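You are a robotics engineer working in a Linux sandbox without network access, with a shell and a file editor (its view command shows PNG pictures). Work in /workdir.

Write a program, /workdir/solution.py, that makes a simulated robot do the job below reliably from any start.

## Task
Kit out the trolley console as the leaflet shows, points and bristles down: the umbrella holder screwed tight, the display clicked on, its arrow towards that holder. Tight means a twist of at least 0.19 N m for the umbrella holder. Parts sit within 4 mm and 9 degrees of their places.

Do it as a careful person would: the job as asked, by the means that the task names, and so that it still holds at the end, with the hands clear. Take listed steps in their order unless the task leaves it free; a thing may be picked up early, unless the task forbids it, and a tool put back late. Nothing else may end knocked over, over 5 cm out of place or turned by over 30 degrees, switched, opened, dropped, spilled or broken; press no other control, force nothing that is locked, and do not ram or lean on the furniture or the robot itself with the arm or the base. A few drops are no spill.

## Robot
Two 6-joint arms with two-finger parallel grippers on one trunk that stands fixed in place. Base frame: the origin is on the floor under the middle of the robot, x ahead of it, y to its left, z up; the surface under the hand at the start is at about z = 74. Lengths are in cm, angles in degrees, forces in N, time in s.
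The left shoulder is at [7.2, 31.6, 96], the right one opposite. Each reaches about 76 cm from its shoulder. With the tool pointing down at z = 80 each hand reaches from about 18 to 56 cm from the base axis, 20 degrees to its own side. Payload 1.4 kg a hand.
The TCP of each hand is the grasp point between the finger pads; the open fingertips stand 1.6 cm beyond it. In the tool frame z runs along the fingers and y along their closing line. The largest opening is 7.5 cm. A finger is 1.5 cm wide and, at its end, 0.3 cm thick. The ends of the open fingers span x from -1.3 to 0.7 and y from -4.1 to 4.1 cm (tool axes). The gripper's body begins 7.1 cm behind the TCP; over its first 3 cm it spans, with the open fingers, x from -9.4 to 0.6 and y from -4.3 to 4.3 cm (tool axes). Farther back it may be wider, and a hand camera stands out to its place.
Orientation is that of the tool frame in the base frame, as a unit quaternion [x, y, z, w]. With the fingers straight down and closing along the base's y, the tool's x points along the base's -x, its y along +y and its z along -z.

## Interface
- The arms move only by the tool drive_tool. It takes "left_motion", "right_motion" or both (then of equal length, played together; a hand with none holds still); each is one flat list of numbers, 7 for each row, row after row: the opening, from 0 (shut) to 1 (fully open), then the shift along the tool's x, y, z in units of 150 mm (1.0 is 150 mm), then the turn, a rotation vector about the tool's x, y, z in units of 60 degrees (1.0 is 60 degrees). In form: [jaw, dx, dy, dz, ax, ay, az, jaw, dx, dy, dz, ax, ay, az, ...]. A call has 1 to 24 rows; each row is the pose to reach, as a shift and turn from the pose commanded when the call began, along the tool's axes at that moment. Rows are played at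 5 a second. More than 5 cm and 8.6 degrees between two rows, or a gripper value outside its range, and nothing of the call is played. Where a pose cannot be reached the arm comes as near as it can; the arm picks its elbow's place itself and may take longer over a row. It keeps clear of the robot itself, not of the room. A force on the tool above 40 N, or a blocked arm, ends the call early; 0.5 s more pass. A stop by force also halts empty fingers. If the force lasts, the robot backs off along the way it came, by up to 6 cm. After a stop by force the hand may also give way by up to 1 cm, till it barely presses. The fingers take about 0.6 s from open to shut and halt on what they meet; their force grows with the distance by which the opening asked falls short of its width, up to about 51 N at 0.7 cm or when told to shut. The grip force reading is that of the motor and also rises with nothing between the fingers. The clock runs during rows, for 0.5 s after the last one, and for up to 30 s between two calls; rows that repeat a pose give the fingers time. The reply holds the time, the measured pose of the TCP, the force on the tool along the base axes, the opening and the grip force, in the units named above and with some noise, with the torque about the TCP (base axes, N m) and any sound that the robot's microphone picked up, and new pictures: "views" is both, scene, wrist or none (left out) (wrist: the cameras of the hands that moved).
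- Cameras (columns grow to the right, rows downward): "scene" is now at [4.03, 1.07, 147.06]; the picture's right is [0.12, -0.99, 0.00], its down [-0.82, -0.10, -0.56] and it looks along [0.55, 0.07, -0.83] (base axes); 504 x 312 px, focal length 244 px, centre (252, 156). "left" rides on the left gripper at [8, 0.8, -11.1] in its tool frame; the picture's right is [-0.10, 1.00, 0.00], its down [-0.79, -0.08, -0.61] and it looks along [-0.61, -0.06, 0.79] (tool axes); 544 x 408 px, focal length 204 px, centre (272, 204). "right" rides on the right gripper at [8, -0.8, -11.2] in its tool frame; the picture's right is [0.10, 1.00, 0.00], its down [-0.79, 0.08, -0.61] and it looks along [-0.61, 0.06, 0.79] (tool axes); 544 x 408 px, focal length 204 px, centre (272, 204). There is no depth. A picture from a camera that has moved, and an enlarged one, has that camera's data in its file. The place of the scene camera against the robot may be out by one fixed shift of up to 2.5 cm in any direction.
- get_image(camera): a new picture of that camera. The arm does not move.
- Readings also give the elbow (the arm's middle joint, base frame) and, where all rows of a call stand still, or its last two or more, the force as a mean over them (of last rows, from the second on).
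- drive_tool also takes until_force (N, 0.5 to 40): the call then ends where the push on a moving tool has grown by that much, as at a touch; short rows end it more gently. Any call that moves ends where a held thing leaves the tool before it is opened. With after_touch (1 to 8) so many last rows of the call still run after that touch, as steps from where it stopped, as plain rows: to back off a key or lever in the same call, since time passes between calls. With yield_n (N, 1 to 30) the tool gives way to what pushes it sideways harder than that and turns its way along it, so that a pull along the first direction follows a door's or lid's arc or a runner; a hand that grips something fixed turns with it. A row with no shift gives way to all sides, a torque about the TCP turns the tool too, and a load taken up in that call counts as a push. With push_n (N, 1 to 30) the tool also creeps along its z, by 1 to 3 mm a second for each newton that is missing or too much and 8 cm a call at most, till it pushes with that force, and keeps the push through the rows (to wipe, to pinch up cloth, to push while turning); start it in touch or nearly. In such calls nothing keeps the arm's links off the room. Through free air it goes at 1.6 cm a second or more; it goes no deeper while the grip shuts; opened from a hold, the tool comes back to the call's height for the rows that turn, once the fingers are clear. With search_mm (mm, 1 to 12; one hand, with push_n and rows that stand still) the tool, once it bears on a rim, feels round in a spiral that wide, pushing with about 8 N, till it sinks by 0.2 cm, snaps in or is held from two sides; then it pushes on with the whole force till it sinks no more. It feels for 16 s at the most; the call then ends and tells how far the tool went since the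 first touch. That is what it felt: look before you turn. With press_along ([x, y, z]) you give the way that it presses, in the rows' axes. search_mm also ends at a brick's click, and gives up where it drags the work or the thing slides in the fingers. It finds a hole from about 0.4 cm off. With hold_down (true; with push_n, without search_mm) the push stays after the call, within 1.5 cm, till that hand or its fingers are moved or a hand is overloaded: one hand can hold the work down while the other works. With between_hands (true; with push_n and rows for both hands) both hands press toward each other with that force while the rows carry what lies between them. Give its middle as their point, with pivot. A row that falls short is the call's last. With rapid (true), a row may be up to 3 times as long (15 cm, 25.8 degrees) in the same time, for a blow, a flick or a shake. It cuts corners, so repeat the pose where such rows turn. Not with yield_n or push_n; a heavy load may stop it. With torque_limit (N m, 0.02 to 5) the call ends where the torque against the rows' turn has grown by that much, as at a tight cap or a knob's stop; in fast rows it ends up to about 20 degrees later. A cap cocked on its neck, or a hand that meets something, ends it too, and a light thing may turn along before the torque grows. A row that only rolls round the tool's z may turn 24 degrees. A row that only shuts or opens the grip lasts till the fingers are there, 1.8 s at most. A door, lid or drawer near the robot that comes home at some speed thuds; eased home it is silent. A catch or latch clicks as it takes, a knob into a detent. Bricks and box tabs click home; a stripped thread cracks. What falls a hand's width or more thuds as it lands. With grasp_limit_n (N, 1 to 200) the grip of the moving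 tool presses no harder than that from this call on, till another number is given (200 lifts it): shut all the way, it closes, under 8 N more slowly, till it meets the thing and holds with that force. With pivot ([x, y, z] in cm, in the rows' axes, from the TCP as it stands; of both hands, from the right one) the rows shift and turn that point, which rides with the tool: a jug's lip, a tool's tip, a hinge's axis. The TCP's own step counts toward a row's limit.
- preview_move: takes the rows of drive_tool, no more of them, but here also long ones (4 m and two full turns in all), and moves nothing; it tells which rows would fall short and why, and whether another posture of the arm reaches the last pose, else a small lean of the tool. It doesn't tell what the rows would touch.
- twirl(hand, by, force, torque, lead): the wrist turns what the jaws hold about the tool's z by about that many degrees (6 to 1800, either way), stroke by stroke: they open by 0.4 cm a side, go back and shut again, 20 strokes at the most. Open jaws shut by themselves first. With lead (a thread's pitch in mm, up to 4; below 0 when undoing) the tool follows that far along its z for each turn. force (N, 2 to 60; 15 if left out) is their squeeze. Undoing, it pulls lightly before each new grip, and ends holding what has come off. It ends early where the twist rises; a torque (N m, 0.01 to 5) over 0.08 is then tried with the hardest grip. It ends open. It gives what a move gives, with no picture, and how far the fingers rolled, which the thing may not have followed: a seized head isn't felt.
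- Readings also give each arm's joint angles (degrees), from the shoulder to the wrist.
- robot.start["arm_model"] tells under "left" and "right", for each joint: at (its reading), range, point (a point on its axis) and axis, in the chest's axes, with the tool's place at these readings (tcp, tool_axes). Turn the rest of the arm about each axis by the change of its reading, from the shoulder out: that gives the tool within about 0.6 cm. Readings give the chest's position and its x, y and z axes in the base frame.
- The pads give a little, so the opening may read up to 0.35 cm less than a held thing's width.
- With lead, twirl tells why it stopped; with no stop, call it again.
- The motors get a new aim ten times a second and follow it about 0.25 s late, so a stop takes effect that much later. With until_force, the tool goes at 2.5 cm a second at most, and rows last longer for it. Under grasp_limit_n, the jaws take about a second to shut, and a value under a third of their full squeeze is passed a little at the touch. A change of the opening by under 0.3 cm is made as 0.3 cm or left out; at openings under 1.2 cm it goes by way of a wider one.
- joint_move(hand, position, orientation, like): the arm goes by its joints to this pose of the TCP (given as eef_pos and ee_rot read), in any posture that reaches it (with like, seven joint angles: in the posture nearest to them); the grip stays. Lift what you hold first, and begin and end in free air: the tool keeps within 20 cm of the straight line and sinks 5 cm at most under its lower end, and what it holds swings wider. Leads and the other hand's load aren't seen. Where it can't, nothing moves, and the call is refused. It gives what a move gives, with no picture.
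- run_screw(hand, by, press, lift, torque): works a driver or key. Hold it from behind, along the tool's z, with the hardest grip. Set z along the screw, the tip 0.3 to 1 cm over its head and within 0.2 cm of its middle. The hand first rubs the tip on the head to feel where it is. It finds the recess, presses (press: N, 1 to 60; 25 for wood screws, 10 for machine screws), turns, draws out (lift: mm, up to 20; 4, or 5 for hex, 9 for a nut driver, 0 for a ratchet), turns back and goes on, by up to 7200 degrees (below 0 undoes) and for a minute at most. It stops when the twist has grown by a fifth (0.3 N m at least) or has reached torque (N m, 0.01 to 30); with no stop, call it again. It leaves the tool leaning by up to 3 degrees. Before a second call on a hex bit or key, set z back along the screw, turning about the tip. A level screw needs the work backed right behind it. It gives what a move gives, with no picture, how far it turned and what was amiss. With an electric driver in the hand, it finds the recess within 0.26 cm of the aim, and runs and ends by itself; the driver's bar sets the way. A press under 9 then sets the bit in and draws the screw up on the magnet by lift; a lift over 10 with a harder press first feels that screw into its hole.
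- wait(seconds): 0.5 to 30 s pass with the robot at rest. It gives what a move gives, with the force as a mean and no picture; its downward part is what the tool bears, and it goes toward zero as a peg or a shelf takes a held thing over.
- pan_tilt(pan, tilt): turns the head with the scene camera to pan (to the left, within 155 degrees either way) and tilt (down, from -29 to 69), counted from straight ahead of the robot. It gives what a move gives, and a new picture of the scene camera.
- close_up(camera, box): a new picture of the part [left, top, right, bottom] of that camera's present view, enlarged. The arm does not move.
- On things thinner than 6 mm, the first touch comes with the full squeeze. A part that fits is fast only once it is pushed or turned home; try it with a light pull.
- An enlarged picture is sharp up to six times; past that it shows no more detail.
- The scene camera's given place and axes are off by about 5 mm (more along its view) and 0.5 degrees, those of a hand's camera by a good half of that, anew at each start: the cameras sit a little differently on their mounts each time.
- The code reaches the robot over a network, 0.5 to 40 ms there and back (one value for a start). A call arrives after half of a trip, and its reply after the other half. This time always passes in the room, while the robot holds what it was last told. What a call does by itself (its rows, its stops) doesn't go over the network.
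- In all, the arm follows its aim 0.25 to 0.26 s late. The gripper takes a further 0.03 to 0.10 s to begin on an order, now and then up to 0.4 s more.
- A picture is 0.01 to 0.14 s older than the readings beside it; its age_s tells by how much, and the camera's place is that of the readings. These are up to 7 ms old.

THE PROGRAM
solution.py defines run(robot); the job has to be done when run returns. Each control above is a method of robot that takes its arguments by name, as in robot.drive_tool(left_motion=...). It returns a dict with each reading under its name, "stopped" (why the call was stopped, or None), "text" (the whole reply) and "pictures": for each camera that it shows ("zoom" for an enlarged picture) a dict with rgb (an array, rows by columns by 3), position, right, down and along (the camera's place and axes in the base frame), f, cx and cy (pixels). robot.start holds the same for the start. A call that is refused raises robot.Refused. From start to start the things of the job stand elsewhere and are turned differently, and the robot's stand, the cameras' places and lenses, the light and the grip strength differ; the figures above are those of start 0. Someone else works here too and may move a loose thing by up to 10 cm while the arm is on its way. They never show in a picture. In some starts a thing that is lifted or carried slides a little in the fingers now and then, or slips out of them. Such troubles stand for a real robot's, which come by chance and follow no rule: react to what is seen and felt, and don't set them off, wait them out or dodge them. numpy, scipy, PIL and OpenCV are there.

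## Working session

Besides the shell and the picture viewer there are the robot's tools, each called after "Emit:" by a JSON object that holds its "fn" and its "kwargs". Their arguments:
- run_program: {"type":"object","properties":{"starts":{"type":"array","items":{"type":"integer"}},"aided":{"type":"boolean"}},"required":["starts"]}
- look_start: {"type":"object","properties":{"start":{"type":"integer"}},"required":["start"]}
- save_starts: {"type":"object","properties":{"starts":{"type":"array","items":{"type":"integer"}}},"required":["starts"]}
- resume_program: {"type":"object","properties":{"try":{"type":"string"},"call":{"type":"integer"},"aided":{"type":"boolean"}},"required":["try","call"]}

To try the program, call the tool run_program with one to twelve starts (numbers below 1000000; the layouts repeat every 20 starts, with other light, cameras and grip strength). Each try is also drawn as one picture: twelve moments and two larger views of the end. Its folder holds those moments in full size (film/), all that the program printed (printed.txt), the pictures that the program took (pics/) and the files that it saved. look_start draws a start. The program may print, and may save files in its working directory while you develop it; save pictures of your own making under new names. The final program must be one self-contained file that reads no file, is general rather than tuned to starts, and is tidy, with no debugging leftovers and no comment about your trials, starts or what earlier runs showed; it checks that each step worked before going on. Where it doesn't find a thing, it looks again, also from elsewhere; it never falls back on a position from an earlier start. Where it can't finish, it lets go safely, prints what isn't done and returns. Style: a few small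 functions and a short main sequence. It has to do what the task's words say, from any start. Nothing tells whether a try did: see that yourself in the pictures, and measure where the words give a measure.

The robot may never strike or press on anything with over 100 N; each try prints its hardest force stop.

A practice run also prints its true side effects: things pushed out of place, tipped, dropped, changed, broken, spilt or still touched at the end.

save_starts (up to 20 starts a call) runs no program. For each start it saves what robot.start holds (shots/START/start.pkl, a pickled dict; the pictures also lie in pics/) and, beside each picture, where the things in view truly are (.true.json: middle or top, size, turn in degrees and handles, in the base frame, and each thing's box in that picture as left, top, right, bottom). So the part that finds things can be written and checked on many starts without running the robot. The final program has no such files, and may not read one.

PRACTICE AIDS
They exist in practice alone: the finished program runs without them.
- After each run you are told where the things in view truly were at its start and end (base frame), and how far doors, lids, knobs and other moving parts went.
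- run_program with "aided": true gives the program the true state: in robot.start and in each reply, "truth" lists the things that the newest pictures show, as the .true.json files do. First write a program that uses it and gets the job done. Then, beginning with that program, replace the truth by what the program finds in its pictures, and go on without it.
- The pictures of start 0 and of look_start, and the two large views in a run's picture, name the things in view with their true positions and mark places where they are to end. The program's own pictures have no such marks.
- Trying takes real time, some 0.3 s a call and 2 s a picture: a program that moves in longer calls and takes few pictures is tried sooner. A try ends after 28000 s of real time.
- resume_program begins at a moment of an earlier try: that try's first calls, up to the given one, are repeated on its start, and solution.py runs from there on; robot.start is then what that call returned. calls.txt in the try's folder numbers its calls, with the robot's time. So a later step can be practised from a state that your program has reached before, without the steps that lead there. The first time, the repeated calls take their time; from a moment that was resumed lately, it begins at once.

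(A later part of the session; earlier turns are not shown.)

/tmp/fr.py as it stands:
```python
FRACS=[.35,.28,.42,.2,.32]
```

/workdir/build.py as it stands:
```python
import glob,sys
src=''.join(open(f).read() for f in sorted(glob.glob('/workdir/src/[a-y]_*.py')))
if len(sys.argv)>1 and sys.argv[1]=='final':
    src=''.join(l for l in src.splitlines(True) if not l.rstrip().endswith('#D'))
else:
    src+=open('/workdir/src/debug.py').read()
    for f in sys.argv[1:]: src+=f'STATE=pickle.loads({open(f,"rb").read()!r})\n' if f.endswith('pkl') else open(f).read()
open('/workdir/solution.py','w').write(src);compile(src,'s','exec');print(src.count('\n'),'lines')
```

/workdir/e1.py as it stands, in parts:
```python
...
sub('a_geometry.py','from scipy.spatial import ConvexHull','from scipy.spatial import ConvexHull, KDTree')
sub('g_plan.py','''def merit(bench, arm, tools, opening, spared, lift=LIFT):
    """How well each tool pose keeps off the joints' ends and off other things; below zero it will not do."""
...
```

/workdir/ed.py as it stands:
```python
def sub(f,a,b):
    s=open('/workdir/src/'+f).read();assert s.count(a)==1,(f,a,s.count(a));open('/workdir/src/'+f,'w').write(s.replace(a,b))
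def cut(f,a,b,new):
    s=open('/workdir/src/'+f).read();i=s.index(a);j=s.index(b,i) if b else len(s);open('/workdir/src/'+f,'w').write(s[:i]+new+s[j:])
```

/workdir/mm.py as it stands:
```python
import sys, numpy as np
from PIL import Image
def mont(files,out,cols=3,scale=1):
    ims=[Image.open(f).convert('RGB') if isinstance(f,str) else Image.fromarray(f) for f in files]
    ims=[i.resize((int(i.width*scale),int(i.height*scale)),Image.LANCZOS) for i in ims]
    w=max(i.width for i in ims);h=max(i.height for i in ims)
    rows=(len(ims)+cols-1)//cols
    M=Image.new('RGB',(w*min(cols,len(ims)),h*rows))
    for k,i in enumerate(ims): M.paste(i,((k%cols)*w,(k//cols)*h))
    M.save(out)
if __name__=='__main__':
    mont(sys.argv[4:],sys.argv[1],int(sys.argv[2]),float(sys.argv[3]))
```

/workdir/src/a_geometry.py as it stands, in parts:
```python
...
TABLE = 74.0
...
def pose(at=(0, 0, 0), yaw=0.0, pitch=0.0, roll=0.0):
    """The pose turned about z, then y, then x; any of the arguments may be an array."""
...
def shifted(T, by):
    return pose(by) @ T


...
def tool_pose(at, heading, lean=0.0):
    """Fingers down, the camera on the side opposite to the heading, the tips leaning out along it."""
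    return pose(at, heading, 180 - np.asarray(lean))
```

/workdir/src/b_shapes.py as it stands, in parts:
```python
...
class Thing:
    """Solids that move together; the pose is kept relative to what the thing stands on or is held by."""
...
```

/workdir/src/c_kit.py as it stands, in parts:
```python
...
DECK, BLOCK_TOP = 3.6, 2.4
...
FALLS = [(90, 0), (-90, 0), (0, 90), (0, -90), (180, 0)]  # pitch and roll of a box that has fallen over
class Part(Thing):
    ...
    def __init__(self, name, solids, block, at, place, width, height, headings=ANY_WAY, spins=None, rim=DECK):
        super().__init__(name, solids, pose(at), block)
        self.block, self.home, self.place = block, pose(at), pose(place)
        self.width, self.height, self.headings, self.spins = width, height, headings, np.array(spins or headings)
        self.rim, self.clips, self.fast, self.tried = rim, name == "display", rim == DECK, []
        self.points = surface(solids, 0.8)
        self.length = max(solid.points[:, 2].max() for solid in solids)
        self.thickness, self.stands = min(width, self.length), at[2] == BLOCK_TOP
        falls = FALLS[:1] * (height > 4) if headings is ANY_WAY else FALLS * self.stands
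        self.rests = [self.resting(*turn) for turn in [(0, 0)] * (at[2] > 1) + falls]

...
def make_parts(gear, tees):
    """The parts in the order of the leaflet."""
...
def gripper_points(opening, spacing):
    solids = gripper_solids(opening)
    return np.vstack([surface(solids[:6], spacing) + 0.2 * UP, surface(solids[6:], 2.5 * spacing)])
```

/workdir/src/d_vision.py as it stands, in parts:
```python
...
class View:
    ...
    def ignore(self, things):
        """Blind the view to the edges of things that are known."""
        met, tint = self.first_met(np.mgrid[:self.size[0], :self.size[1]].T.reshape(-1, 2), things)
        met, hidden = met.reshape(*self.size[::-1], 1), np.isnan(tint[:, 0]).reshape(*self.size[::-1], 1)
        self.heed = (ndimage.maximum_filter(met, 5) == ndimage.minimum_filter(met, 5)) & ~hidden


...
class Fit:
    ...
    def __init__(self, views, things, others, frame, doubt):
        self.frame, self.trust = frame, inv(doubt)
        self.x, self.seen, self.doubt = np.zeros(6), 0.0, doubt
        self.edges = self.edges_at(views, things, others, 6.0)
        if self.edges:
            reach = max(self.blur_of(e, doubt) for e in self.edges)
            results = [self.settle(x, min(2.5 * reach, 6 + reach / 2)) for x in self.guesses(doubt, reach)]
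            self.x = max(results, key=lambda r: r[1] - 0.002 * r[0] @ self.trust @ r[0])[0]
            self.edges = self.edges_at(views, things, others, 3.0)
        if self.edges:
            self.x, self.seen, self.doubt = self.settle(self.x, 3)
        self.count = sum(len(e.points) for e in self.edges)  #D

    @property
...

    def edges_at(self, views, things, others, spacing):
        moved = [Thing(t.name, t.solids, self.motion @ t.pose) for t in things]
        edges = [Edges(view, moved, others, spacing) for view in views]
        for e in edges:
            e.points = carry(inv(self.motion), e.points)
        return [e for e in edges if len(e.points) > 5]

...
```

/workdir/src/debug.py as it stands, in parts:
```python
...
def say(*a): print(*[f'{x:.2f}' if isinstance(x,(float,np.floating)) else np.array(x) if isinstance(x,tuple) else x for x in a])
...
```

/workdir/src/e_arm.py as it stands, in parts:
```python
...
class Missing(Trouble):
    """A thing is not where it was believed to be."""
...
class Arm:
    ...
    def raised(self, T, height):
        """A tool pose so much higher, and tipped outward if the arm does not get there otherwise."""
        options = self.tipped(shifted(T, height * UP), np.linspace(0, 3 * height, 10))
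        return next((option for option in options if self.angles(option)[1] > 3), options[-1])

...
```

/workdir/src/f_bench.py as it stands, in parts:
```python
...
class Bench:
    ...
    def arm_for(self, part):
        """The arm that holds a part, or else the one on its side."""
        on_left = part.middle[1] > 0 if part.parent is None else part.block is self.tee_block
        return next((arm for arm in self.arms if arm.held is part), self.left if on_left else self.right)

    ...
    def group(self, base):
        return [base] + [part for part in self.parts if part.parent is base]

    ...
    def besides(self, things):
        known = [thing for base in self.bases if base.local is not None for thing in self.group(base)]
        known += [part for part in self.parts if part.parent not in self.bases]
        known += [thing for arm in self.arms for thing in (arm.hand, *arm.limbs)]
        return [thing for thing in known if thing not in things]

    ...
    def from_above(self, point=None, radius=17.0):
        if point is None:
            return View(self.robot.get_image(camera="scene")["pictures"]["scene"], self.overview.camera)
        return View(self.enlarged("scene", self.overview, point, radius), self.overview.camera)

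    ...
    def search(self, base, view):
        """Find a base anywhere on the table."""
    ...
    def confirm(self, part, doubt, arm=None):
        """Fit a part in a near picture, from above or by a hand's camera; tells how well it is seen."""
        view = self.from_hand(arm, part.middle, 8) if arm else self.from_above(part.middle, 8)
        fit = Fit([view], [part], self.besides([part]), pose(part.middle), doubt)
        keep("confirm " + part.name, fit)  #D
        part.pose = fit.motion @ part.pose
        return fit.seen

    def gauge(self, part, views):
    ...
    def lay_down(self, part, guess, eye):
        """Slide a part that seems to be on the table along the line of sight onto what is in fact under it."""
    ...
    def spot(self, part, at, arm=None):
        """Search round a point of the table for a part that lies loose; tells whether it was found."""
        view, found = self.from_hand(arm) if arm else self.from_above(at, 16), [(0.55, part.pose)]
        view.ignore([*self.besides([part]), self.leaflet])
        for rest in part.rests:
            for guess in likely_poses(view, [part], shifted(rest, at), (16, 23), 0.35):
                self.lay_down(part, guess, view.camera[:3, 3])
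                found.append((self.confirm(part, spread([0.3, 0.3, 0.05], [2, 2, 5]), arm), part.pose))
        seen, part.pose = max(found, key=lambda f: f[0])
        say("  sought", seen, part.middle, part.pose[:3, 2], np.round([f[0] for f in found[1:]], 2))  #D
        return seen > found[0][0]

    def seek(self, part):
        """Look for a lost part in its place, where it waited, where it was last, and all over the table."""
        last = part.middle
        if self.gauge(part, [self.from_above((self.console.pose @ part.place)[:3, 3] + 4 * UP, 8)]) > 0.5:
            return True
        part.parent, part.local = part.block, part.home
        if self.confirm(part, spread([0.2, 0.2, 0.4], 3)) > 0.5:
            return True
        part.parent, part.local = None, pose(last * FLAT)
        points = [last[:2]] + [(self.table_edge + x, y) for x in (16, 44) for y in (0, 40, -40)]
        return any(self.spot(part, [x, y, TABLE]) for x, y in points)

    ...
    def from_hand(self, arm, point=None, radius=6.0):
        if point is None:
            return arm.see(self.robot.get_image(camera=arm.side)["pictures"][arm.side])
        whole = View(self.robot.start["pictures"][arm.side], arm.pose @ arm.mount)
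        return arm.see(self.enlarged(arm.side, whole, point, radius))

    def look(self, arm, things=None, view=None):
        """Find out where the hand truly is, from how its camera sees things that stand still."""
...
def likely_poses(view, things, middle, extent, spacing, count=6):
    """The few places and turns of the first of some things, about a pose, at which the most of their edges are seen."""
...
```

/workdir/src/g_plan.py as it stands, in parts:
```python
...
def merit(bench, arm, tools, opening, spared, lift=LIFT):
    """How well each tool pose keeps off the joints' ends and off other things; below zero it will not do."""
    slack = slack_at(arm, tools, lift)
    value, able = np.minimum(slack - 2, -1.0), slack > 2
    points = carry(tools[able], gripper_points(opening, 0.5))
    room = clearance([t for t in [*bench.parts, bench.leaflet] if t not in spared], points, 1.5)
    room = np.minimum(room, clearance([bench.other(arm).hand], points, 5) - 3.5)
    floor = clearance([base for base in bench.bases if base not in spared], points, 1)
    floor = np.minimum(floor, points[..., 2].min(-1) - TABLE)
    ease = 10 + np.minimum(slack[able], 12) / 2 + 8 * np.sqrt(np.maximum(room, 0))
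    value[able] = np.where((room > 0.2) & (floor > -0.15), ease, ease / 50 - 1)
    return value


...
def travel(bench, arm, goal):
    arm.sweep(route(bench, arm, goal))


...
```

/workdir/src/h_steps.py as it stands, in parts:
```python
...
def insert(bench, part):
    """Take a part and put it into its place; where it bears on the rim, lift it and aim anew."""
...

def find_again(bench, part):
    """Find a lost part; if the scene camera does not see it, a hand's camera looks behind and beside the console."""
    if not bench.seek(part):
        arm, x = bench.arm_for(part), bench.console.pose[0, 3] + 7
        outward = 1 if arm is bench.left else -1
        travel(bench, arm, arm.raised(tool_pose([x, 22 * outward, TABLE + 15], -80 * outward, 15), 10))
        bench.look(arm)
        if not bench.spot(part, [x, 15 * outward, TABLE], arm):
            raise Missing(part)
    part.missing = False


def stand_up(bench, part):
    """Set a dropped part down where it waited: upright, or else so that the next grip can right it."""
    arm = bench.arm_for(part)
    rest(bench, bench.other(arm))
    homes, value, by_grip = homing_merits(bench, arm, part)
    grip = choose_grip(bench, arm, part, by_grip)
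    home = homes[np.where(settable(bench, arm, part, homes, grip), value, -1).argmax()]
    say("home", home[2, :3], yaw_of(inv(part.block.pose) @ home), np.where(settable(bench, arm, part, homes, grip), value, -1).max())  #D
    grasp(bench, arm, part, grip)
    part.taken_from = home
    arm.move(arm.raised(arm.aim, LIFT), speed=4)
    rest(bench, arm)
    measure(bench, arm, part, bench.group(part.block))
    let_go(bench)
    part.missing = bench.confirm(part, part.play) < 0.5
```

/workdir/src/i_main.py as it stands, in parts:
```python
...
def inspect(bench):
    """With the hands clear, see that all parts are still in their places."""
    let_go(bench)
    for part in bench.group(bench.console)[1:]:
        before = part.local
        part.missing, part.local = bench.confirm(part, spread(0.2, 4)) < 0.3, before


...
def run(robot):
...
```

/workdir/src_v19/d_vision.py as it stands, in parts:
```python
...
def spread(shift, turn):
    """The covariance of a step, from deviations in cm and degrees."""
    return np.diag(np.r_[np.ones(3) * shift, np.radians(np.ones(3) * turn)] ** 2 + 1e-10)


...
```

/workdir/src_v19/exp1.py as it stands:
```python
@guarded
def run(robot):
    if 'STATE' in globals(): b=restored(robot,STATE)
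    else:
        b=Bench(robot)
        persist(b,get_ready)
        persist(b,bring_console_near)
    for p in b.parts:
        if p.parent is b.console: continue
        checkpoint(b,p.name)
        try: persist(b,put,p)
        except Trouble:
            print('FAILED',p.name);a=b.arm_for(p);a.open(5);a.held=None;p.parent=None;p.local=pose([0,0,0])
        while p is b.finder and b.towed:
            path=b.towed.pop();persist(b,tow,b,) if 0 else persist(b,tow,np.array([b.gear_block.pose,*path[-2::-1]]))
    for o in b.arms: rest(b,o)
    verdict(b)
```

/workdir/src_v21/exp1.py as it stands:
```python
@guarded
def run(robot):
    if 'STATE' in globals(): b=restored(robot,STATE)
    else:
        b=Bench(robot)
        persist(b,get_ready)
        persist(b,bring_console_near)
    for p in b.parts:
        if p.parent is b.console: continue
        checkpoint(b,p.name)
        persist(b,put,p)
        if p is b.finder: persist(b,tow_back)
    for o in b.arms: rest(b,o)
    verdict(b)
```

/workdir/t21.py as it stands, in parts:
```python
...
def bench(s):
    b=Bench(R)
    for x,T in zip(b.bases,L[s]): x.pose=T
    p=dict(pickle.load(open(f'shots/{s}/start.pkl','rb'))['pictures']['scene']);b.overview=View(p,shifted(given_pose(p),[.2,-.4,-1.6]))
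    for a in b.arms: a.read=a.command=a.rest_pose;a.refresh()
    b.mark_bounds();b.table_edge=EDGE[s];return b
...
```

```bash
cd /workdir && cat > /tmp/e.py <<'E'
from ed import *
sub('d_vision.py',"        self.count = sum(len(e.points) for e in self.edges)  #D\n","        self.count = sum(len(e.points) for e in self.edges)\n")
sub('g_plan.py',"gripper_points(opening, 0.5))\n    room","gripper_points(min(opening, 7.5), 0.5))\n    room")
sub('c_kit.py',"else FALLS * self.stands","else FALLS[:4 + (height < 4)] * self.stands")
sub('c_kit.py',"self.thickness, self.stands = min(width, self.length), at[2] == BLOCK_TOP","self.thickness, self.stands, self.vain_searches = min(width, self.length), at[2] == BLOCK_TOP, 0")
sub('f_bench.py','''or by a hand's camera; tells how well it is seen."""''','''or by a hand's camera."""''')
sub('f_bench.py',"""        part.pose = fit.motion @ part.pose
        return fit.seen
""","""        part.pose = fit.motion @ part.pose
        return fit
""")
cut('f_bench.py',"        view, found = self.from_hand(arm) if arm","    def seek",'''        view, found = self.from_hand(arm) if arm else self.from_above(at, 16), []
        view.ignore([*self.besides([part]), self.leaflet])
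        nowhere = 0, part.pose
        for rest in part.rests:
            for guess in likely_poses(view, [part], shifted(rest, at), (16, 23), 0.35):
                self.lay_down(part, guess, view.camera[:3, 3])
                fit = self.confirm(part, spread([0.3, 0.3, 0.05], [2, 2, 5]), arm)
                found.append(((fit.seen - 0.55) * fit.count, part.pose))
        for _, part.pose in sorted(found, key=lambda f: -f[0])[:3 * part.stands]:  # a box may lean on something
            fit = [self.confirm(part, spread([1, 1, 2], 18), arm) for _ in range(5)][-1]
            found.append(((fit.seen - 0.63) * fit.count, part.pose))
        evidence, part.pose = max(nowhere, *found, key=lambda f: f[0])
        say("  sought", evidence, part.middle, part.pose[:3, 2], np.round([f[0] for f in found]).astype(int))  #D
        return evidence > 0

''')
sub('f_bench.py',"spread([0.2, 0.2, 0.4], 3)) > 0.5","spread([0.2, 0.2, 0.4], 3)).seen > 0.5")
sub('h_steps.py',"bench.confirm(part, part.play) < 0.5","bench.confirm(part, part.play).seen < 0.5")
sub('i_main.py',"spread(0.2, 4)) < 0.3","spread(0.2, 4)).seen < 0.3")
cut('h_steps.py',"def find_again","def stand_up",'''def look_behind(bench, part):
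    """Search with a hand's camera behind and beside the console, where the scene camera's view is blocked."""
    arm, x = bench.arm_for(part), bench.console.pose[0, 3] + 7
    outward = 1 if arm is bench.left else -1
    travel(bench, arm, arm.raised(tool_pose([x, 22 * outward, TABLE + 15], -80 * outward, 15), 10))
    bench.look(arm)
    return bench.spot(part, [x, 15 * outward, TABLE], arm)


def find_again(bench, part):
    if part.vain_searches > 2 or not (bench.seek(part) or look_behind(bench, part)):
        part.vain_searches += 1
        raise Missing(part)
    part.missing = False


''')
E
python3 /tmp/e.py 2>&1 || PYTHONPATH=. python3 /tmp/e.py; cat ed.py; grep -n "confirm(" src/*.py; python3 - <<'E'
import sys;sys.path.insert(0,'/workdir')
from dev import *
for p in make_parts(Thing('a',[]),Thing('b',[])): print(p.name,len(p.rests),end='; ')
E
```

```text
def sub(f,a,b):
    s=open('/workdir/src/'+f).read();assert s.count(a)==1,(f,a,s.count(a));open('/workdir/src/'+f,'w').write(s.replace(a,b))
def cut(f,a,b,new):
    s=open('/workdir/src/'+f).read();i=s.index(a);j=s.index(b,i) if b else len(s);open('/workdir/src/'+f,'w').write(s[:i]+new+s[j:])
src/f_bench.py:79:    def confirm(self, part, doubt, arm=None):
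src/f_bench.py:116:                fit = self.confirm(part, spread([0.3, 0.3, 0.05], [2, 2, 5]), arm)
src/f_bench.py:119:            fit = [self.confirm(part, spread([1, 1, 2], 18), arm) for _ in range(5)][-1]
src/f_bench.py:131:        if self.confirm(part, spread([0.2, 0.2, 0.4], 3)).seen > 0.5:
src/h_steps.py:350:    part.missing = bench.confirm(part, part.play).seen < 0.5
src/i_main.py:52:        part.missing, part.local = bench.confirm(part, spread(0.2, 4)).seen < 0.3, before
umbrella holder 2; display 6; orange ball 1; yellow ball 1; white ball 1; score card 0; laser finder 5; marker pen 1; score pencil 1; blue chip 0; red chip 0; groove cleaner 1; pitch fork 0; short tee 1 1; short tee 2 1; long tee 1 1; long tee 2 1; long tee 3 1; long tee 4 1; 
```

```bash
cd /workdir && echo 'FRACS=[0]' > /tmp/fr.py; python3 build.py runs/049_start128/cp750.pkl /tmp/fr.py src/exp11.py
```

```text
1841 lines
```

Emit:
{"fn": "resume_program", "kwargs": {"try": "049_start128", "call": 750, "aided": true}}

```text
start 128: the program ran to its end; ended at 1108 s after 173 calls; force stops 0; side effects: none; picture: runs/050_start128/film.png
truly, at the start (base frame, cm): trolley console middle [52.7, 2.4, 76.4], turned -87.0 degrees; match ball middle [55.5, 25.3, 78.0], turned 179.0 degrees; match ball middle [55.7, 37.7, 78.0], turned -131.0 degrees; match ball middle [55.6, 31.5, 78.0], turned -81.0 degrees; long tee middle [38.9, 38.4, 77.9], turned -91.0 degrees; long tee middle [38.8, 29.6, 77.9], turned -91.0 degrees; long tee middle [38.7, 25.2, 77.9], turned -91.0 degrees; long tee middle [43.3, 33.9, 77.9], turned -91.0 degrees; short tee middle [38.8, 34.0, 77.1], turned -91.0 degrees; short tee middle [43.4, 38.3, 77.1], turned -91.0 degrees; score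 pencil middle [43.2, 29.6, 78.9], turned -91.0 degrees; marker pen middle [43.2, 25.1, 79.2], turned -91.0 degrees; marker chip middle [48.7, 27.2, 76.4], turned -91.0 degrees; marker chip middle [48.9, 36.2, 76.4], turned -91.0 degrees; pitch fork middle [35.1, -25.7, 78.2], turned -67.0 degrees; groove cleaner middle [37.0, -30.3, 78.9], turned -67.0 degrees
truly, at the end (base frame, cm): trolley console middle [41.0, -0.7, 76.4], turned -94.0 degrees; match ball middle [36.3, 9.7, 78.1], turned 86.0 degrees; match ball middle [41.7, 9.5, 78.1], turned 136.0 degrees; match ball middle [47.2, 9.1, 78.1], turned -174.0 degrees; long tee middle [38.9, 38.4, 77.9], turned -91.0 degrees; long tee middle [38.8, 29.6, 77.9], turned -91.0 degrees; long tee middle [38.7, 25.2, 77.9], turned -91.0 degrees; long tee middle [43.3, 33.9, 77.9], turned -91.0 degrees; short tee middle [38.8, 34.0, 77.1], turned -91.0 degrees; short tee middle [43.4, 38.3, 77.1], turned -91.0 degrees; score pencil middle [43.2, 29.6, 78.9], turned -91.0 degrees; marker pen middle [43.2, 25.1, 79.2], turned -91.0 degrees; marker chip middle [48.7, 27.2, 76.4], turned -91.0 degrees; marker chip middle [48.9, 36.2, 76.4], turned -91.0 degrees; pitch fork middle [34.9, -25.8, 78.2], turned -67.0 degrees; groove cleaner middle [37.0, -30.3, 78.9], turned -67.0 degrees
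```

```bash
cd /workdir && ./rc 128 050 | grep -v "merit -1"; python3 mm.py /tmp/a.jpg 2 1.5 $(ls runs/050_start128/s0*.jpg | tail -2)
```

```text
 sought 25.79 [33.81 -18.08 77.64] [.94 -.2 .28] [-98 -99 -77 -98 -82 -90 -23 -70 -35 -66 -65 -48 -41 -7 -65 -94 -59 -53 -14 -46 -13 -49 -30 -77 -46 -93 -103 -96 -64 -131 -9 -15 26]
laser finder heading 270 lean 50.00 merit 189.45 0 3.50
home [-. -. 1.] 90.00 177.50
gripped 7.27 59.20
 set down [-.09 .03 .04 .38 .02 -.19] [.6 .5 .8]
Trouble: the laser finder is out of reach
Trouble: the laser finder is out of reach
Trouble: the laser finder is out of reach
Trouble: the laser finder is out of reach
laser finder heading 0 lean 8.00 merit 211.98 0 3.50
home [. -. 1.] .00 200.00
gripped 3.71 58.90
 set down [.09 .06 .04 .02 -.04 .49] [-1.7 -.9 .]
laser finder heading 180 lean 8.00 merit 127.10 0 3.50
RECOVERED True None [46.39 -22.19 81.41] -66.02
===== up call 879 clock 1049.80
laser finder heading 180 lean 8.00 merit 127.10 0 3.50
gripped 3.71 58.70
PUT True
real 210.07 cpu 51.79 pics 114
```

View /tmp/a.jpg

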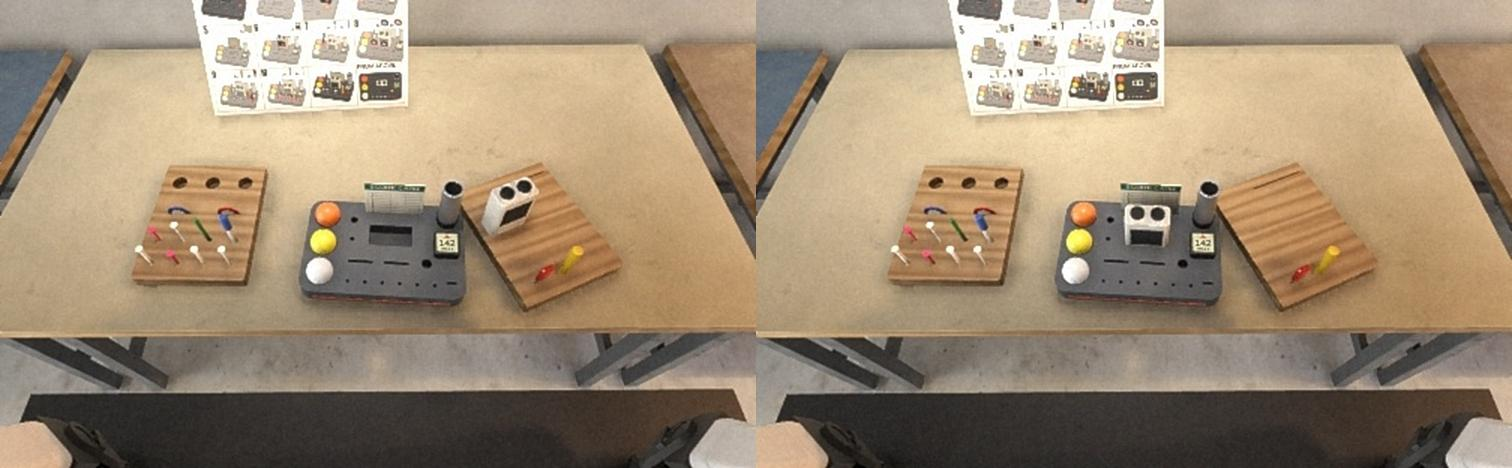

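```bash
cd /workdir && echo 'FRACS=[.35,.5,.25,.42,.6,.3]' > /tmp/fr.py; python3 build.py runs/043_start130/cp161.pkl /tmp/fr.py src/exp11.py
```

```text
1841 lines
```

Emit:
{"fn": "resume_program", "kwargs": {"try": "043_start130", "call": 161, "aided": true}}

```text
start 130: the program ran to its end; ended at 509 s after 454 calls; force stops 0; side effects: tc gps on the floor; picture: runs/051_start130/film.png
truly, at the start (base frame, cm): trolley console middle [58.0, -0.3, 76.4], turned 158.0 degrees; match ball middle [63.8, 26.2, 78.0], turned -160.0 degrees; match ball middle [59.7, 37.8, 78.0], turned -110.0 degrees; match ball middle [61.8, 32.0, 78.0], turned -60.0 degrees; long tee middle [43.7, 32.6, 77.9], turned -70.0 degrees; long tee middle [46.7, 24.3, 77.9], turned -70.0 degrees; long tee middle [48.1, 20.1, 77.9], turned -70.0 degrees; long tee middle [49.4, 29.9, 77.9], turned -70.0 degrees; short tee middle [45.2, 28.4, 77.1], turned -70.0 degrees; short tee middle [48.0, 34.1, 77.1], turned -70.0 degrees; score pencil middle [50.8, 25.9, 78.9], turned -70.0 degrees; marker pen middle [52.4, 21.7, 79.2], turned -70.0 degrees; marker chip middle [53.8, 34.0, 76.4], turned -70.0 degrees; pitch fork middle [51.4, -28.2, 78.2], turned -80.0 degrees; groove cleaner middle [52.2, -33.1, 78.9], turned -80.0 degrees; score card middle [71.4, -33.7, 79.9], turned -80.0 degrees
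truly, at the end (base frame, cm): trolley console middle [43.4, -3.6, 76.4], turned -95.0 degrees; match ball middle [63.8, 26.2, 78.0], turned -160.0 degrees; match ball middle [59.7, 37.8, 78.0], turned -110.0 degrees; match ball middle [61.8, 32.0, 78.0], turned -60.0 degrees; long tee middle [46.7, 24.3, 77.9], turned -70.0 degrees; long tee middle [48.1, 20.1, 77.9], turned -70.0 degrees; short tee middle [45.2, 28.4, 77.1], turned -70.0 degrees; marker pen middle [52.4, 21.7, 79.2], turned -70.0 degrees; marker chip middle [53.8, 34.0, 76.4], turned -70.0 degrees; pitch fork middle [51.4, -28.2, 78.2], turned -80.0 degrees; laser finder middle [63.0, -27.4, 81.5], turned -80.0 degrees; umbrella holder middle [48.3, -14.6, 82.4], turned -20.0 degrees; gear block middle [61.0, -32.1, 75.2], turned -80.0 degrees; tee block middle [54.4, 29.4, 75.2], turned -70.0 degrees; leaflet middle [89.5, 8.0, 87.3], turned -90.0 degrees
```

```bash
cd /workdir && ./rc 130 051 | grep -v "merit -1"; python3 mm.py /tmp/a.jpg 3 1.0 $(ls runs/051_start130/s0*.jpg | tail -12)
```

```text
display heading 90 lean 30.00 merit 121.23 0 3.50
gripped 4.30 54.70
DROP at [52.33 -32.6 89.16] .99
 TEXT 174 heard: thud
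 TEXT 175 heard: thud
FELL None
===== fallen call 185 clock 354.20
 sought 0 [52.15 -32.48 .85] [. . 1.] [-21 -28 -17 -21 -26 -7 0 0 0 -14 -11 -11 0 -7 0 -13 0 -15 0 0 0 -15 -19 0 0 0 -7 -15 0 -8 -11 0 -16 0 -13 -7 0 0 0]
 sought 0 [52.15 -32.48 .85] [. . 1.] [-50 -50 -62 -32 -52 -48 -12 -20 -15 -48 -28 -45 -15 -13 -10 -48 -22 -46 -53 -20 -57 -58 -63 -64 -48 -54 -18 -54 -66 -11 -20 -18 -19 -24 -25 -25 -6 -5 -
 sought 0 [52.15 -32.48 .85] [. . 1.] [-20 -35 -34 -26 -35 -20 -23 -27 -20 -33 -23 -65 -24 -28 -31 -23 -29 -22 -22 -30 -30 -38 -41 -31 -27 -30 -28 -22 -20 -31 -22 -19 -22 -29 -18 -24 -22 -21
 sought 0 [52.15 -32.48 .85] [. . 1.] [-18 -18 -10 -20 -18 -29 -20 -11 -11 -10 -54 -12 -8 -8 0 0 -11 -12 0 -12 -19 -14 -16 0 -7 -12 -19 -10 -22 -16 -11 -13 -11 -12 -14 -15 0 0 0]
 sought 0 [52.15 -32.48 .85] [. . 1.] [-52 -61 -60 -70 -53 -61 -31 -28 -25 -60 -31 -30 -31 -23 -49 -33 -30 -54 -34 -28 -23 -27 -53 -33 -31 -61 -33 -30 -34 -32 -33 -32 -34 -34 -34 -24 -29 -28
 sought 0 [52.15 -32.48 .85] [. . 1.] [-30 -32 -32 -33 -21 -45 -23 -28 -19 -15 -24 -29 -24 -30 -28 -27 -17 -24 -22 -20 -28 -25 -27 -16 -23 -27 -20 -8 -20 -23 -17 -11 -15 -17 -17 -18 -13 -7 -
 sought 0 [52.15 -32.48 .85] [. . 1.] [0 0 0 0 0 -17 0 -14 -8 -11 0 0 0 0 -9 -18 -11 0 0 0 0 -7 0 -11 0 -12 0 -5 0 0 0 0 0 0 -8 -10 0 0 0]
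 sought 3.17 [48.37 -7.61 78.09] [-.01 -.01 1.] [-32 1 -30 -35 -40 1 -43 -64 0 -63 -43 -40 0 -64 -57 -43 0 -47 -63 0 -63 -43 -32 0 -60 -63 0 -33 -39 0 -49 -56 -16 -54 -51 -7 3 3 0]
display heading 90 lean 15.00 merit 124.01 0 3.50
RECOVERED True None [48.37 -7.61 78.09] 5.75
===== up call 611 clock 490.30
display heading 90 lean 15.00 merit 124.01 0 3.50
 File "solution.py", line 1789, in run
 File "solution.py", line 1836, in run
 File "solution.py", line 1815, in drop
 File "solution.py", line 1434, in pick
 File "solution.py", line 1441, in grasp
 File "solution.py", line 1354, in reach
 File "solution.py", line 1346, in locate
real 331.65 cpu 148.66 pics 438
```

```bash
cd /workdir && ./lg 130 051 | grep -B8 "sought 3.17" | cut -c1-120; python3 mm.py /tmp/a.jpg 2 0.7 $(python3 - <<'E'
import subprocess,re
t=subprocess.run('./lg 130 051 | grep -B6 "sought 3.17" | head -1',shell=True,capture_output=True,text=True).stdout
n=int(re.search(r'\[(\d+)\]',t).group(1));print(f'runs/051_start130/f{n:04d}_0.jpg',f'runs/051_start130/f{n-46:04d}_0.jpg')
E
) $(ls runs/051_start130/s0*.jpg | head -1)
```

```text
 [453] confirm display .89 12 [-. -. -. -. .01 .06]
 [454] confirm display .90 12 [. . . . -.01 -.25]
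 [455] confirm display .89 12 [-. -. -. -. . .29]
 [456] confirm display .00 0 [. . . . . .]
 [457] confirm display .00 0 [. . . . . .]
 [458] confirm display .00 0 [. . . . . .]
 [459] confirm display .00 0 [. . . . . .]
 [460] confirm display .00 0 [. . . . . .]
 sought 3.17 [48.37 -7.61 78.09] [-.01 -.01 1.] [-32 1 -30 -35 -40 1 -43 -64 0 -63 -43 -40 0 -64 -57 -43 0 -47 -63 0 -63
```

View /tmp/a.jpg

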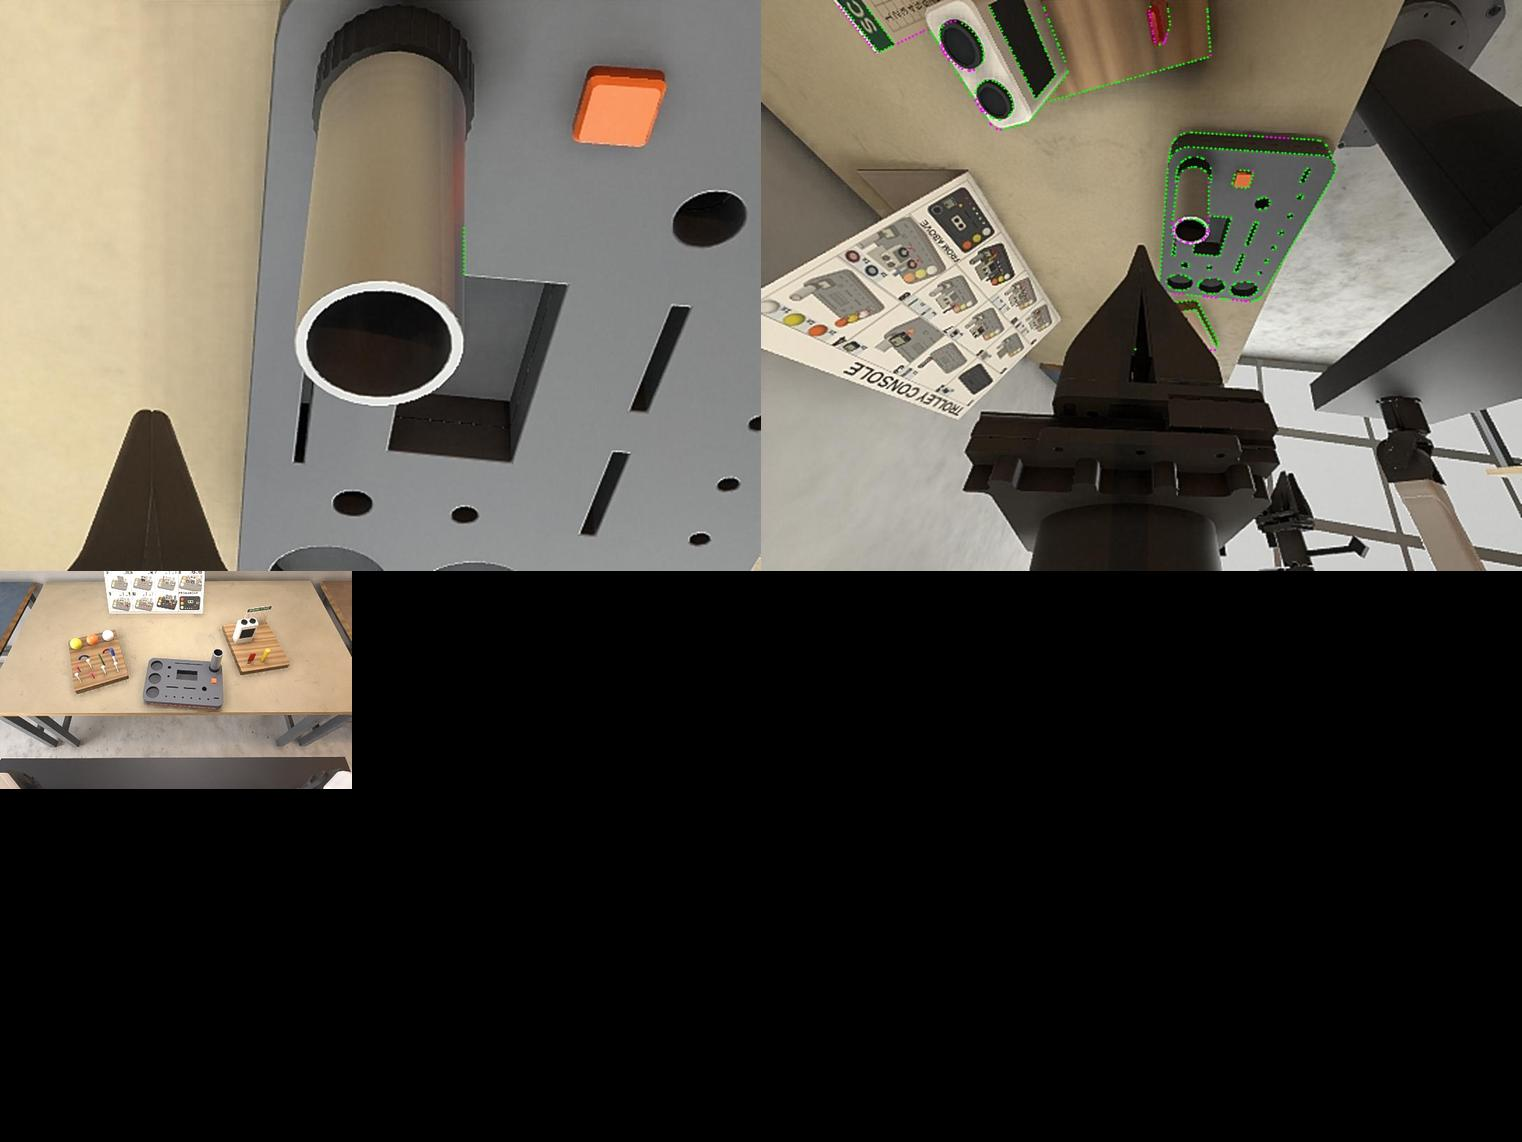

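```bash
cd /workdir && cat > /tmp/e.py <<'E'
from ed import *
sub('d_vision.py',"""    def edges_at(self, views""",'''    def evidence(self, share):
        """By how many edges more than this share of them are seen; the first few edges prove nothing."""
        return (self.seen - share) * max(sum(len(e.points) for e in self.edges) - 25, 0)

    def edges_at(self, views''')
sub('d_vision.py',"        self.count = sum(len(e.points) for e in self.edges)\n","        self.count = sum(len(e.points) for e in self.edges)  #D\n")
sub('f_bench.py',"""                fit = self.confirm(part, spread([0.3, 0.3, 0.05], [2, 2, 5]), arm)
                found.append(((fit.seen - 0.55) * fit.count, part.pose))
""","""                found.append((self.confirm(part, spread([0.3, 0.3, 0.05], [2, 2, 5]), arm).evidence(0.55), part.pose))
""")
sub('f_bench.py',"found.append(((fit.seen - 0.63) * fit.count, part.pose))","found.append((fit.evidence(0.63), part.pose))")
sub('f_bench.py',"nowhere = 0, part.pose","nowhere = 5 * part.stands, part.pose")
sub('f_bench.py',"return evidence > 0","return evidence > nowhere[0]")
sub('h_steps.py',"-80 * outward, 15), 10))","-80 * outward, 35), 10))")
E
PYTHONPATH=. python3 /tmp/e.py; echo 'FRACS=[.25,.5,.2,.42,.6,.3]' > /tmp/fr.py; python3 build.py runs/043_start132/cp173.pkl /tmp/fr.py src/exp11.py
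```

```text
1844 lines
```

Emit:
{"fn": "resume_program", "kwargs": {"try": "043_start132", "call": 173, "aided": true}}

```text
start 132: the program ran to its end; ended at 1181 s after 1649 calls; force stops 0; side effects: tc gps on the floor; picture: runs/052_start132/film.png
truly, at the start (base frame, cm): trolley console middle [52.1, -15.9, 76.4], turned -150.0 degrees; match ball middle [63.8, 15.6, 78.0], turned -152.0 degrees; match ball middle [57.9, 26.5, 78.0], turned -102.0 degrees; match ball middle [60.8, 21.1, 78.0], turned -52.0 degrees; long tee middle [42.9, 18.9, 77.9], turned -62.0 degrees; long tee middle [47.1, 11.1, 77.9], turned -62.0 degrees; long tee middle [49.2, 7.3, 77.9], turned -62.0 degrees; long tee middle [49.0, 17.2, 77.9], turned -62.0 degrees; short tee middle [45.0, 15.0, 77.1], turned -62.0 degrees; short tee middle [46.9, 21.0, 77.1], turned -62.0 degrees; score pencil middle [51.0, 13.3, 78.9], turned -62.0 degrees; marker pen middle [53.2, 9.4, 79.2], turned -62.0 degrees; marker chip middle [57.0, 13.9, 76.4], turned -62.0 degrees; marker chip middle [52.7, 21.9, 76.4], turned -62.0 degrees; pitch fork middle [49.3, -37.9, 78.2], turned -86.0 degrees; groove cleaner middle [49.6, -42.9, 78.9], turned -86.0 degrees
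truly, at the end (base frame, cm): trolley console middle [43.3, -12.3, 76.4], turned -93.0 degrees; match ball middle [63.8, 15.6, 78.0], turned -152.0 degrees; match ball middle [57.9, 26.5, 78.0], turned -102.0 degrees; match ball middle [60.8, 21.1, 78.0], turned -52.0 degrees; long tee middle [42.9, 18.9, 77.9], turned -62.0 degrees; long tee middle [47.1, 11.1, 77.9], turned -62.0 degrees; long tee middle [49.2, 7.3, 77.9], turned -62.0 degrees; long tee middle [49.0, 17.2, 77.9], turned -62.0 degrees; short tee middle [45.0, 15.0, 77.1], turned -62.0 degrees; short tee middle [46.9, 21.0, 77.1], turned -62.0 degrees; score pencil middle [51.0, 13.3, 78.9], turned -62.0 degrees; marker pen middle [53.2, 9.4, 79.2], turned -62.0 degrees; marker chip middle [57.0, 13.9, 76.4], turned -62.0 degrees; marker chip middle [52.7, 21.9, 76.4], turned -62.0 degrees; pitch fork middle [49.4, -37.9, 78.2], turned -86.0 degrees; groove cleaner middle [49.6, -42.9, 78.9], turned -86.0 degrees
```

```bash
cd /workdir && W=130 ./rc 132 052 | grep -v "merit -1"; python3 mm.py /tmp/a.jpg 3 1.0 $(ls runs/052_start132/s0*.jpg | tail -12)
```

```text
display heading 90 lean 30.00 merit 121.23 0 3.50
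gripped 4.30 59.20
DROP at [50.43 -47.89 86.2] 1.00
 TEXT 185 heard: thud
FELL None
===== fallen call 196 clock 366.20
 sought 52.11 [50.21 -47.58 77.25] [.01 -.01 1.] [44 52 47 43 -48 -46 -20 -35 -10 -57 -20 -19 -20 -9 -25 -49 -20 -19 -14 -21 -18 -
Trouble: the display is out of reach
Trouble: the display is out of reach
Trouble: the display is out of reach
Trouble: the display is out of reach
display heading 0 lean 8.00 merit 212.19 0 3.50
home [. . 1.] -.00 200.00
gripped 4.30 58.40
 set down [-.04 -.04 .03 -.16 -.09 .16] [-3.8 1.2 -1.]
display heading 90 lean 15.00 merit 121.66 0 3.50
RECOVERED True None [50.38 -48.99 77.38] -86.70
===== up call 298 clock 417.70
display heading 90 lean 15.00 merit 121.66 0 3.50
gripped 4.30 58.80
DROP at [45. -34.38 90.86] .99
 TEXT 313 heard: thud
FELL None
===== fallen call 324 clock 449.90
 sought 29.11 [34.75 -32.33 74.85] [-. -.01 -1.] [-10 -16 -15 -13 -86 -84 -9 -24 -23 -34 -21 -25 -8 -27 -24 -23 -52 -29 -14 -21 -2
display heading 270 lean -34.00 merit 153.80 0 3.50
home [. -1. .] 30.00 100.00
gripped 4.30 58.80
 set down [-.04 -.26 .05 .4 .17 .2] [-1.6 2.4 2.8]
display heading 90 lean 66.00 merit 174.87 0 3.50
home [-. -1. -.] -120.00 150.00
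gripped 4.32 58.50
 set down [-.13 -.11 -.03 -.12 -.32 .36] [-2.6 .4 -.4]
display heading 90 lean 50.00 merit 204.83 0 3.50
home [-. . 1.] -.00 200.00
gripped 4.34 59.00
 set down [.02 -.14 -. -.62 .23 -.21] [-1.6 1. 3.]
display heading 90 lean 38.00 merit 119.73 0 3.50
RECOVERED True None [50.32 -48.92 77.24] -88.21
===== up call 473 clock 611.70
display heading 90 lean 38.00 merit 119.73 0 3.50
gripped 4.30 58.80
DROP at [50.58 -48.65 84.22] 1.00
FELL None
===== fallen call 497 clock 636.40
display heading 90 lean 46.00 merit 111.93 0 3.50
RECOVERED True None [50.61 -48.79 77.12] -87.46
===== up call 504 clock 636.40
display heading 90 lean 46.00 merit 111.93 0 3.50
gripped 4.30 59.10
DROP at [47.61 -38.09 90.73] .99
 TEXT 515 heard: thud, thud, thud
FELL None
===== fallen call 526 clock 663.10
 sought 5 [47.55 -38.1 .85] [. . 1.] [-62 -63 -65 -66 -49 -57 0 -3 -26 -47 -4 -49 -23 0 -17 -46 -4 0 -61 -50 0 0 -17 -48 0 0 -25 -
 sought 5 [47.55 -38.1 .85] [. . 1.] [-30 -30 -31 -31 -23 -31 -11 -21 -23 -3 -21 -28 -11 -16 -15 -3 -23 -29 -9 -4 -60 -61 -50 -23 
 sought 5 [47.55 -38.1 .85] [. . 1.] [-54 -53 -55 -53 -52 -72 -55 -27 -26 -20 -24 -17 -22 -19 -25 -55 -18 -31 -23 -17 -17 -55 -22 
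 sought 5 [47.55 -38.1 .85] [. . 1.] [-32 -23 -24 -13 -76 -79 0 -3 -20 -49 -41 0 0 -48 -26 0 0 -52 -62 -49 0 -23 -18 0 0 -47 -17 -
 sought 5 [47.55 -38.1 .85] [. . 1.] [-30 -31 -31 -22 -21 -32 -27 -27 -21 -27 -20 -24 -24 -22 -20 -22 -67 -31 -33 -25 -13 -25 -14 
 sought 5 [47.55 -38.1 .85] [. . 1.] [-50 -47 -52 -52 -46 -49 -10 -39 -22 -13 -7 -11 -9 -12 -38 -13 -32 -13 -11 -16 -40 -33 -25 -1
 sought 5 [47.55 -38.1 .85] [. . 1.] [-24 -32 -24 -13 0 -5 0 0 0 0 -2 -2 0 0 0 0 0 0 0 0 0 0 0 0 0 -1 -3 0 0 0 0 0 0 0 0 0 0 0 0]
 sought 5 [47.55 -38.1 .85] [. . 1.] [-23 -31 -22 -24 -3 -39 -2 0 -1 -6 0 0 0 0 -2 0 0 0 0 -4 0 0 0 0 -4 0 -5 -1 0 -7 -16 -9 -9 -1
Trouble: the display is not where it was
 sought 5 [47.55 -38.1 .85] [. . 1.] [-64 -64 -65 -66 -49 -64 0 -46 -26 -3 -4 -24 0 -23 -46 -17 -4 0 -61 -49 0 0 -17 -50 0 0 -25 0
 sought 5 [47.55 -38.1 .85] [. . 1.] [-30 -31 -31 -23 -31 -31 -11 -21 -23 -3 -21 -28 -11 -16 -15 -3 -23 -27 -12 -4 -58 -62 -49 -23
 sought 5 [47.55 -38.1 .85] [. . 1.] [-54 -53 -52 -55 -52 -72 -55 -27 -26 -19 -24 -17 -22 -19 -24 -55 -18 -31 -23 -17 -17 -55 -22 
 sought 5 [47.55 -38.1 .85] [. . 1.] [-32 -23 -29 -24 0 -79 0 -4 -19 -48 0 -41 0 -24 -47 0 0 0 -62 -49 0 -23 -18 0 0 -47 -18 -26 0
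 sought 5 [47.55 -38.1 .85] [. . 1.] [-31 -29 -31 -21 -21 -29 -26 -27 -22 -26 -20 -15 -24 -22 -20 -22 -66 -14 -33 -24 -13 -20 -14 
 sought 5 [47.55 -38.1 .85] [. . 1.] [-49 -47 -52 -52 -45 -50 -10 -39 -22 -13 -7 -11 -9 -12 -38 -14 -14 -33 -11 -16 -25 -40 -33 -1
 sought 5 [47.55 -38.1 .85] [. . 1.] [-23 -33 -13 -24 -5 0 0 0 -2 0 0 -3 0 0 0 0 0 0 0 0 0 0 0 0 0 -1 -4 0 0 -3 0 0 0 0 0 0 0 0 0]
 sought 5 [47.55 -38.1 .85] [. . 1.] [-20 -26 -20 -30 0 -28 0 0 -7 0 -8 0 0 0 -1 -8 0 -8 0 0 -1 -1 0 0 -5 0 -6 -2 -7 0 -9 -18 -17 
Trouble: the display is not where it was
 sought 5 [47.55 -38.1 .85] [. . 1.] [-63 -64 -66 -65 -49 -64 0 -3 -26 -45 -4 -25 -23 0 -17 -45 -4 0 -62 -49 0 0 -50 -17 0 0 -25 -
 sought 5 [47.55 -38.1 .85] [. . 1.] [-30 -29 -30 -32 -25 -31 -11 -21 -23 -3 -21 -29 -11 -16 -15 -3 -23 -23 -9 -4 -61 -61 -49 -23 
 sought 5 [47.55 -38.1 .85] [. . 1.] [-54 -53 -53 -55 -52 -53 -55 -27 -26 -19 -24 -17 -22 -19 -24 -54 -18 -18 -23 -17 -17 -55 -22 
 sought 5 [47.55 -38.1 .85] [. . 1.] [-32 -24 -29 -24 0 -74 0 -3 -18 -47 -40 0 0 -26 -48 0 0 -56 -62 -49 0 -23 -17 0 0 -48 -19 -27
 sought 5 [47.55 -38.1 .85] [. . 1.] [-31 -31 -29 -20 -21 -30 -27 -27 -22 -28 -21 -24 -23 -23 -20 -23 -65 -32 -32 -24 -13 -21 -14 
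 sought 5 [47.55 -38.1 .85] [. . 1.] [-49 -47 -50 -52 -49 -47 -10 -39 -22 -13 -7 -11 -9 -12 -39 -13 -32 -14 -11 -16 -39 -25 -33 -1
 sought 5 [47.55 -38.1 .85] [. . 1.] [-23 -32 -13 -23 0 0 0 0 -2 0 0 -3 0 0 0 0 0 0 0 0 0 0 0 0 0 -1 -4 0 0 -3 0 0 0 0 0 0 0 0 0]
 sought 5 [47.55 -38.1 .85] [. . 1.] [-22 -30 -32 -14 -5 -42 -2 -8 0 0 0 -1 0 -3 -2 -1 -9 0 0 -8 -3 0 0 0 -6 0 -1 0 0 0 -15 -11 -1
Trouble: the display is not where it was
Trouble: the display is not where it was
RECOVERED False None [47.55 -38.1 .85] .00
===== up call 1822 clock 1180.30
real 1339.41 cpu 487.83 pics 1515
```

```bash
cd /workdir; ls runs | tail -4; cat src/exp1.py; cp final_v44.py solution.py; python3 mm.py /tmp/a.jpg 3 1.0 $(ls runs/052_start132/s0*.jpg | head -12)
```

```text
049_start128
050_start128
051_start130
052_start132
full_run=run
@guarded
def run(robot):
    if 'STATE' not in globals(): return full_run(robot)
    b=restored(robot,STATE)
    kit_out(b)
    persist(b,inspect)
    print([p.name for p in b.parts if not p.seated],'not done')
    verdict(b)
```

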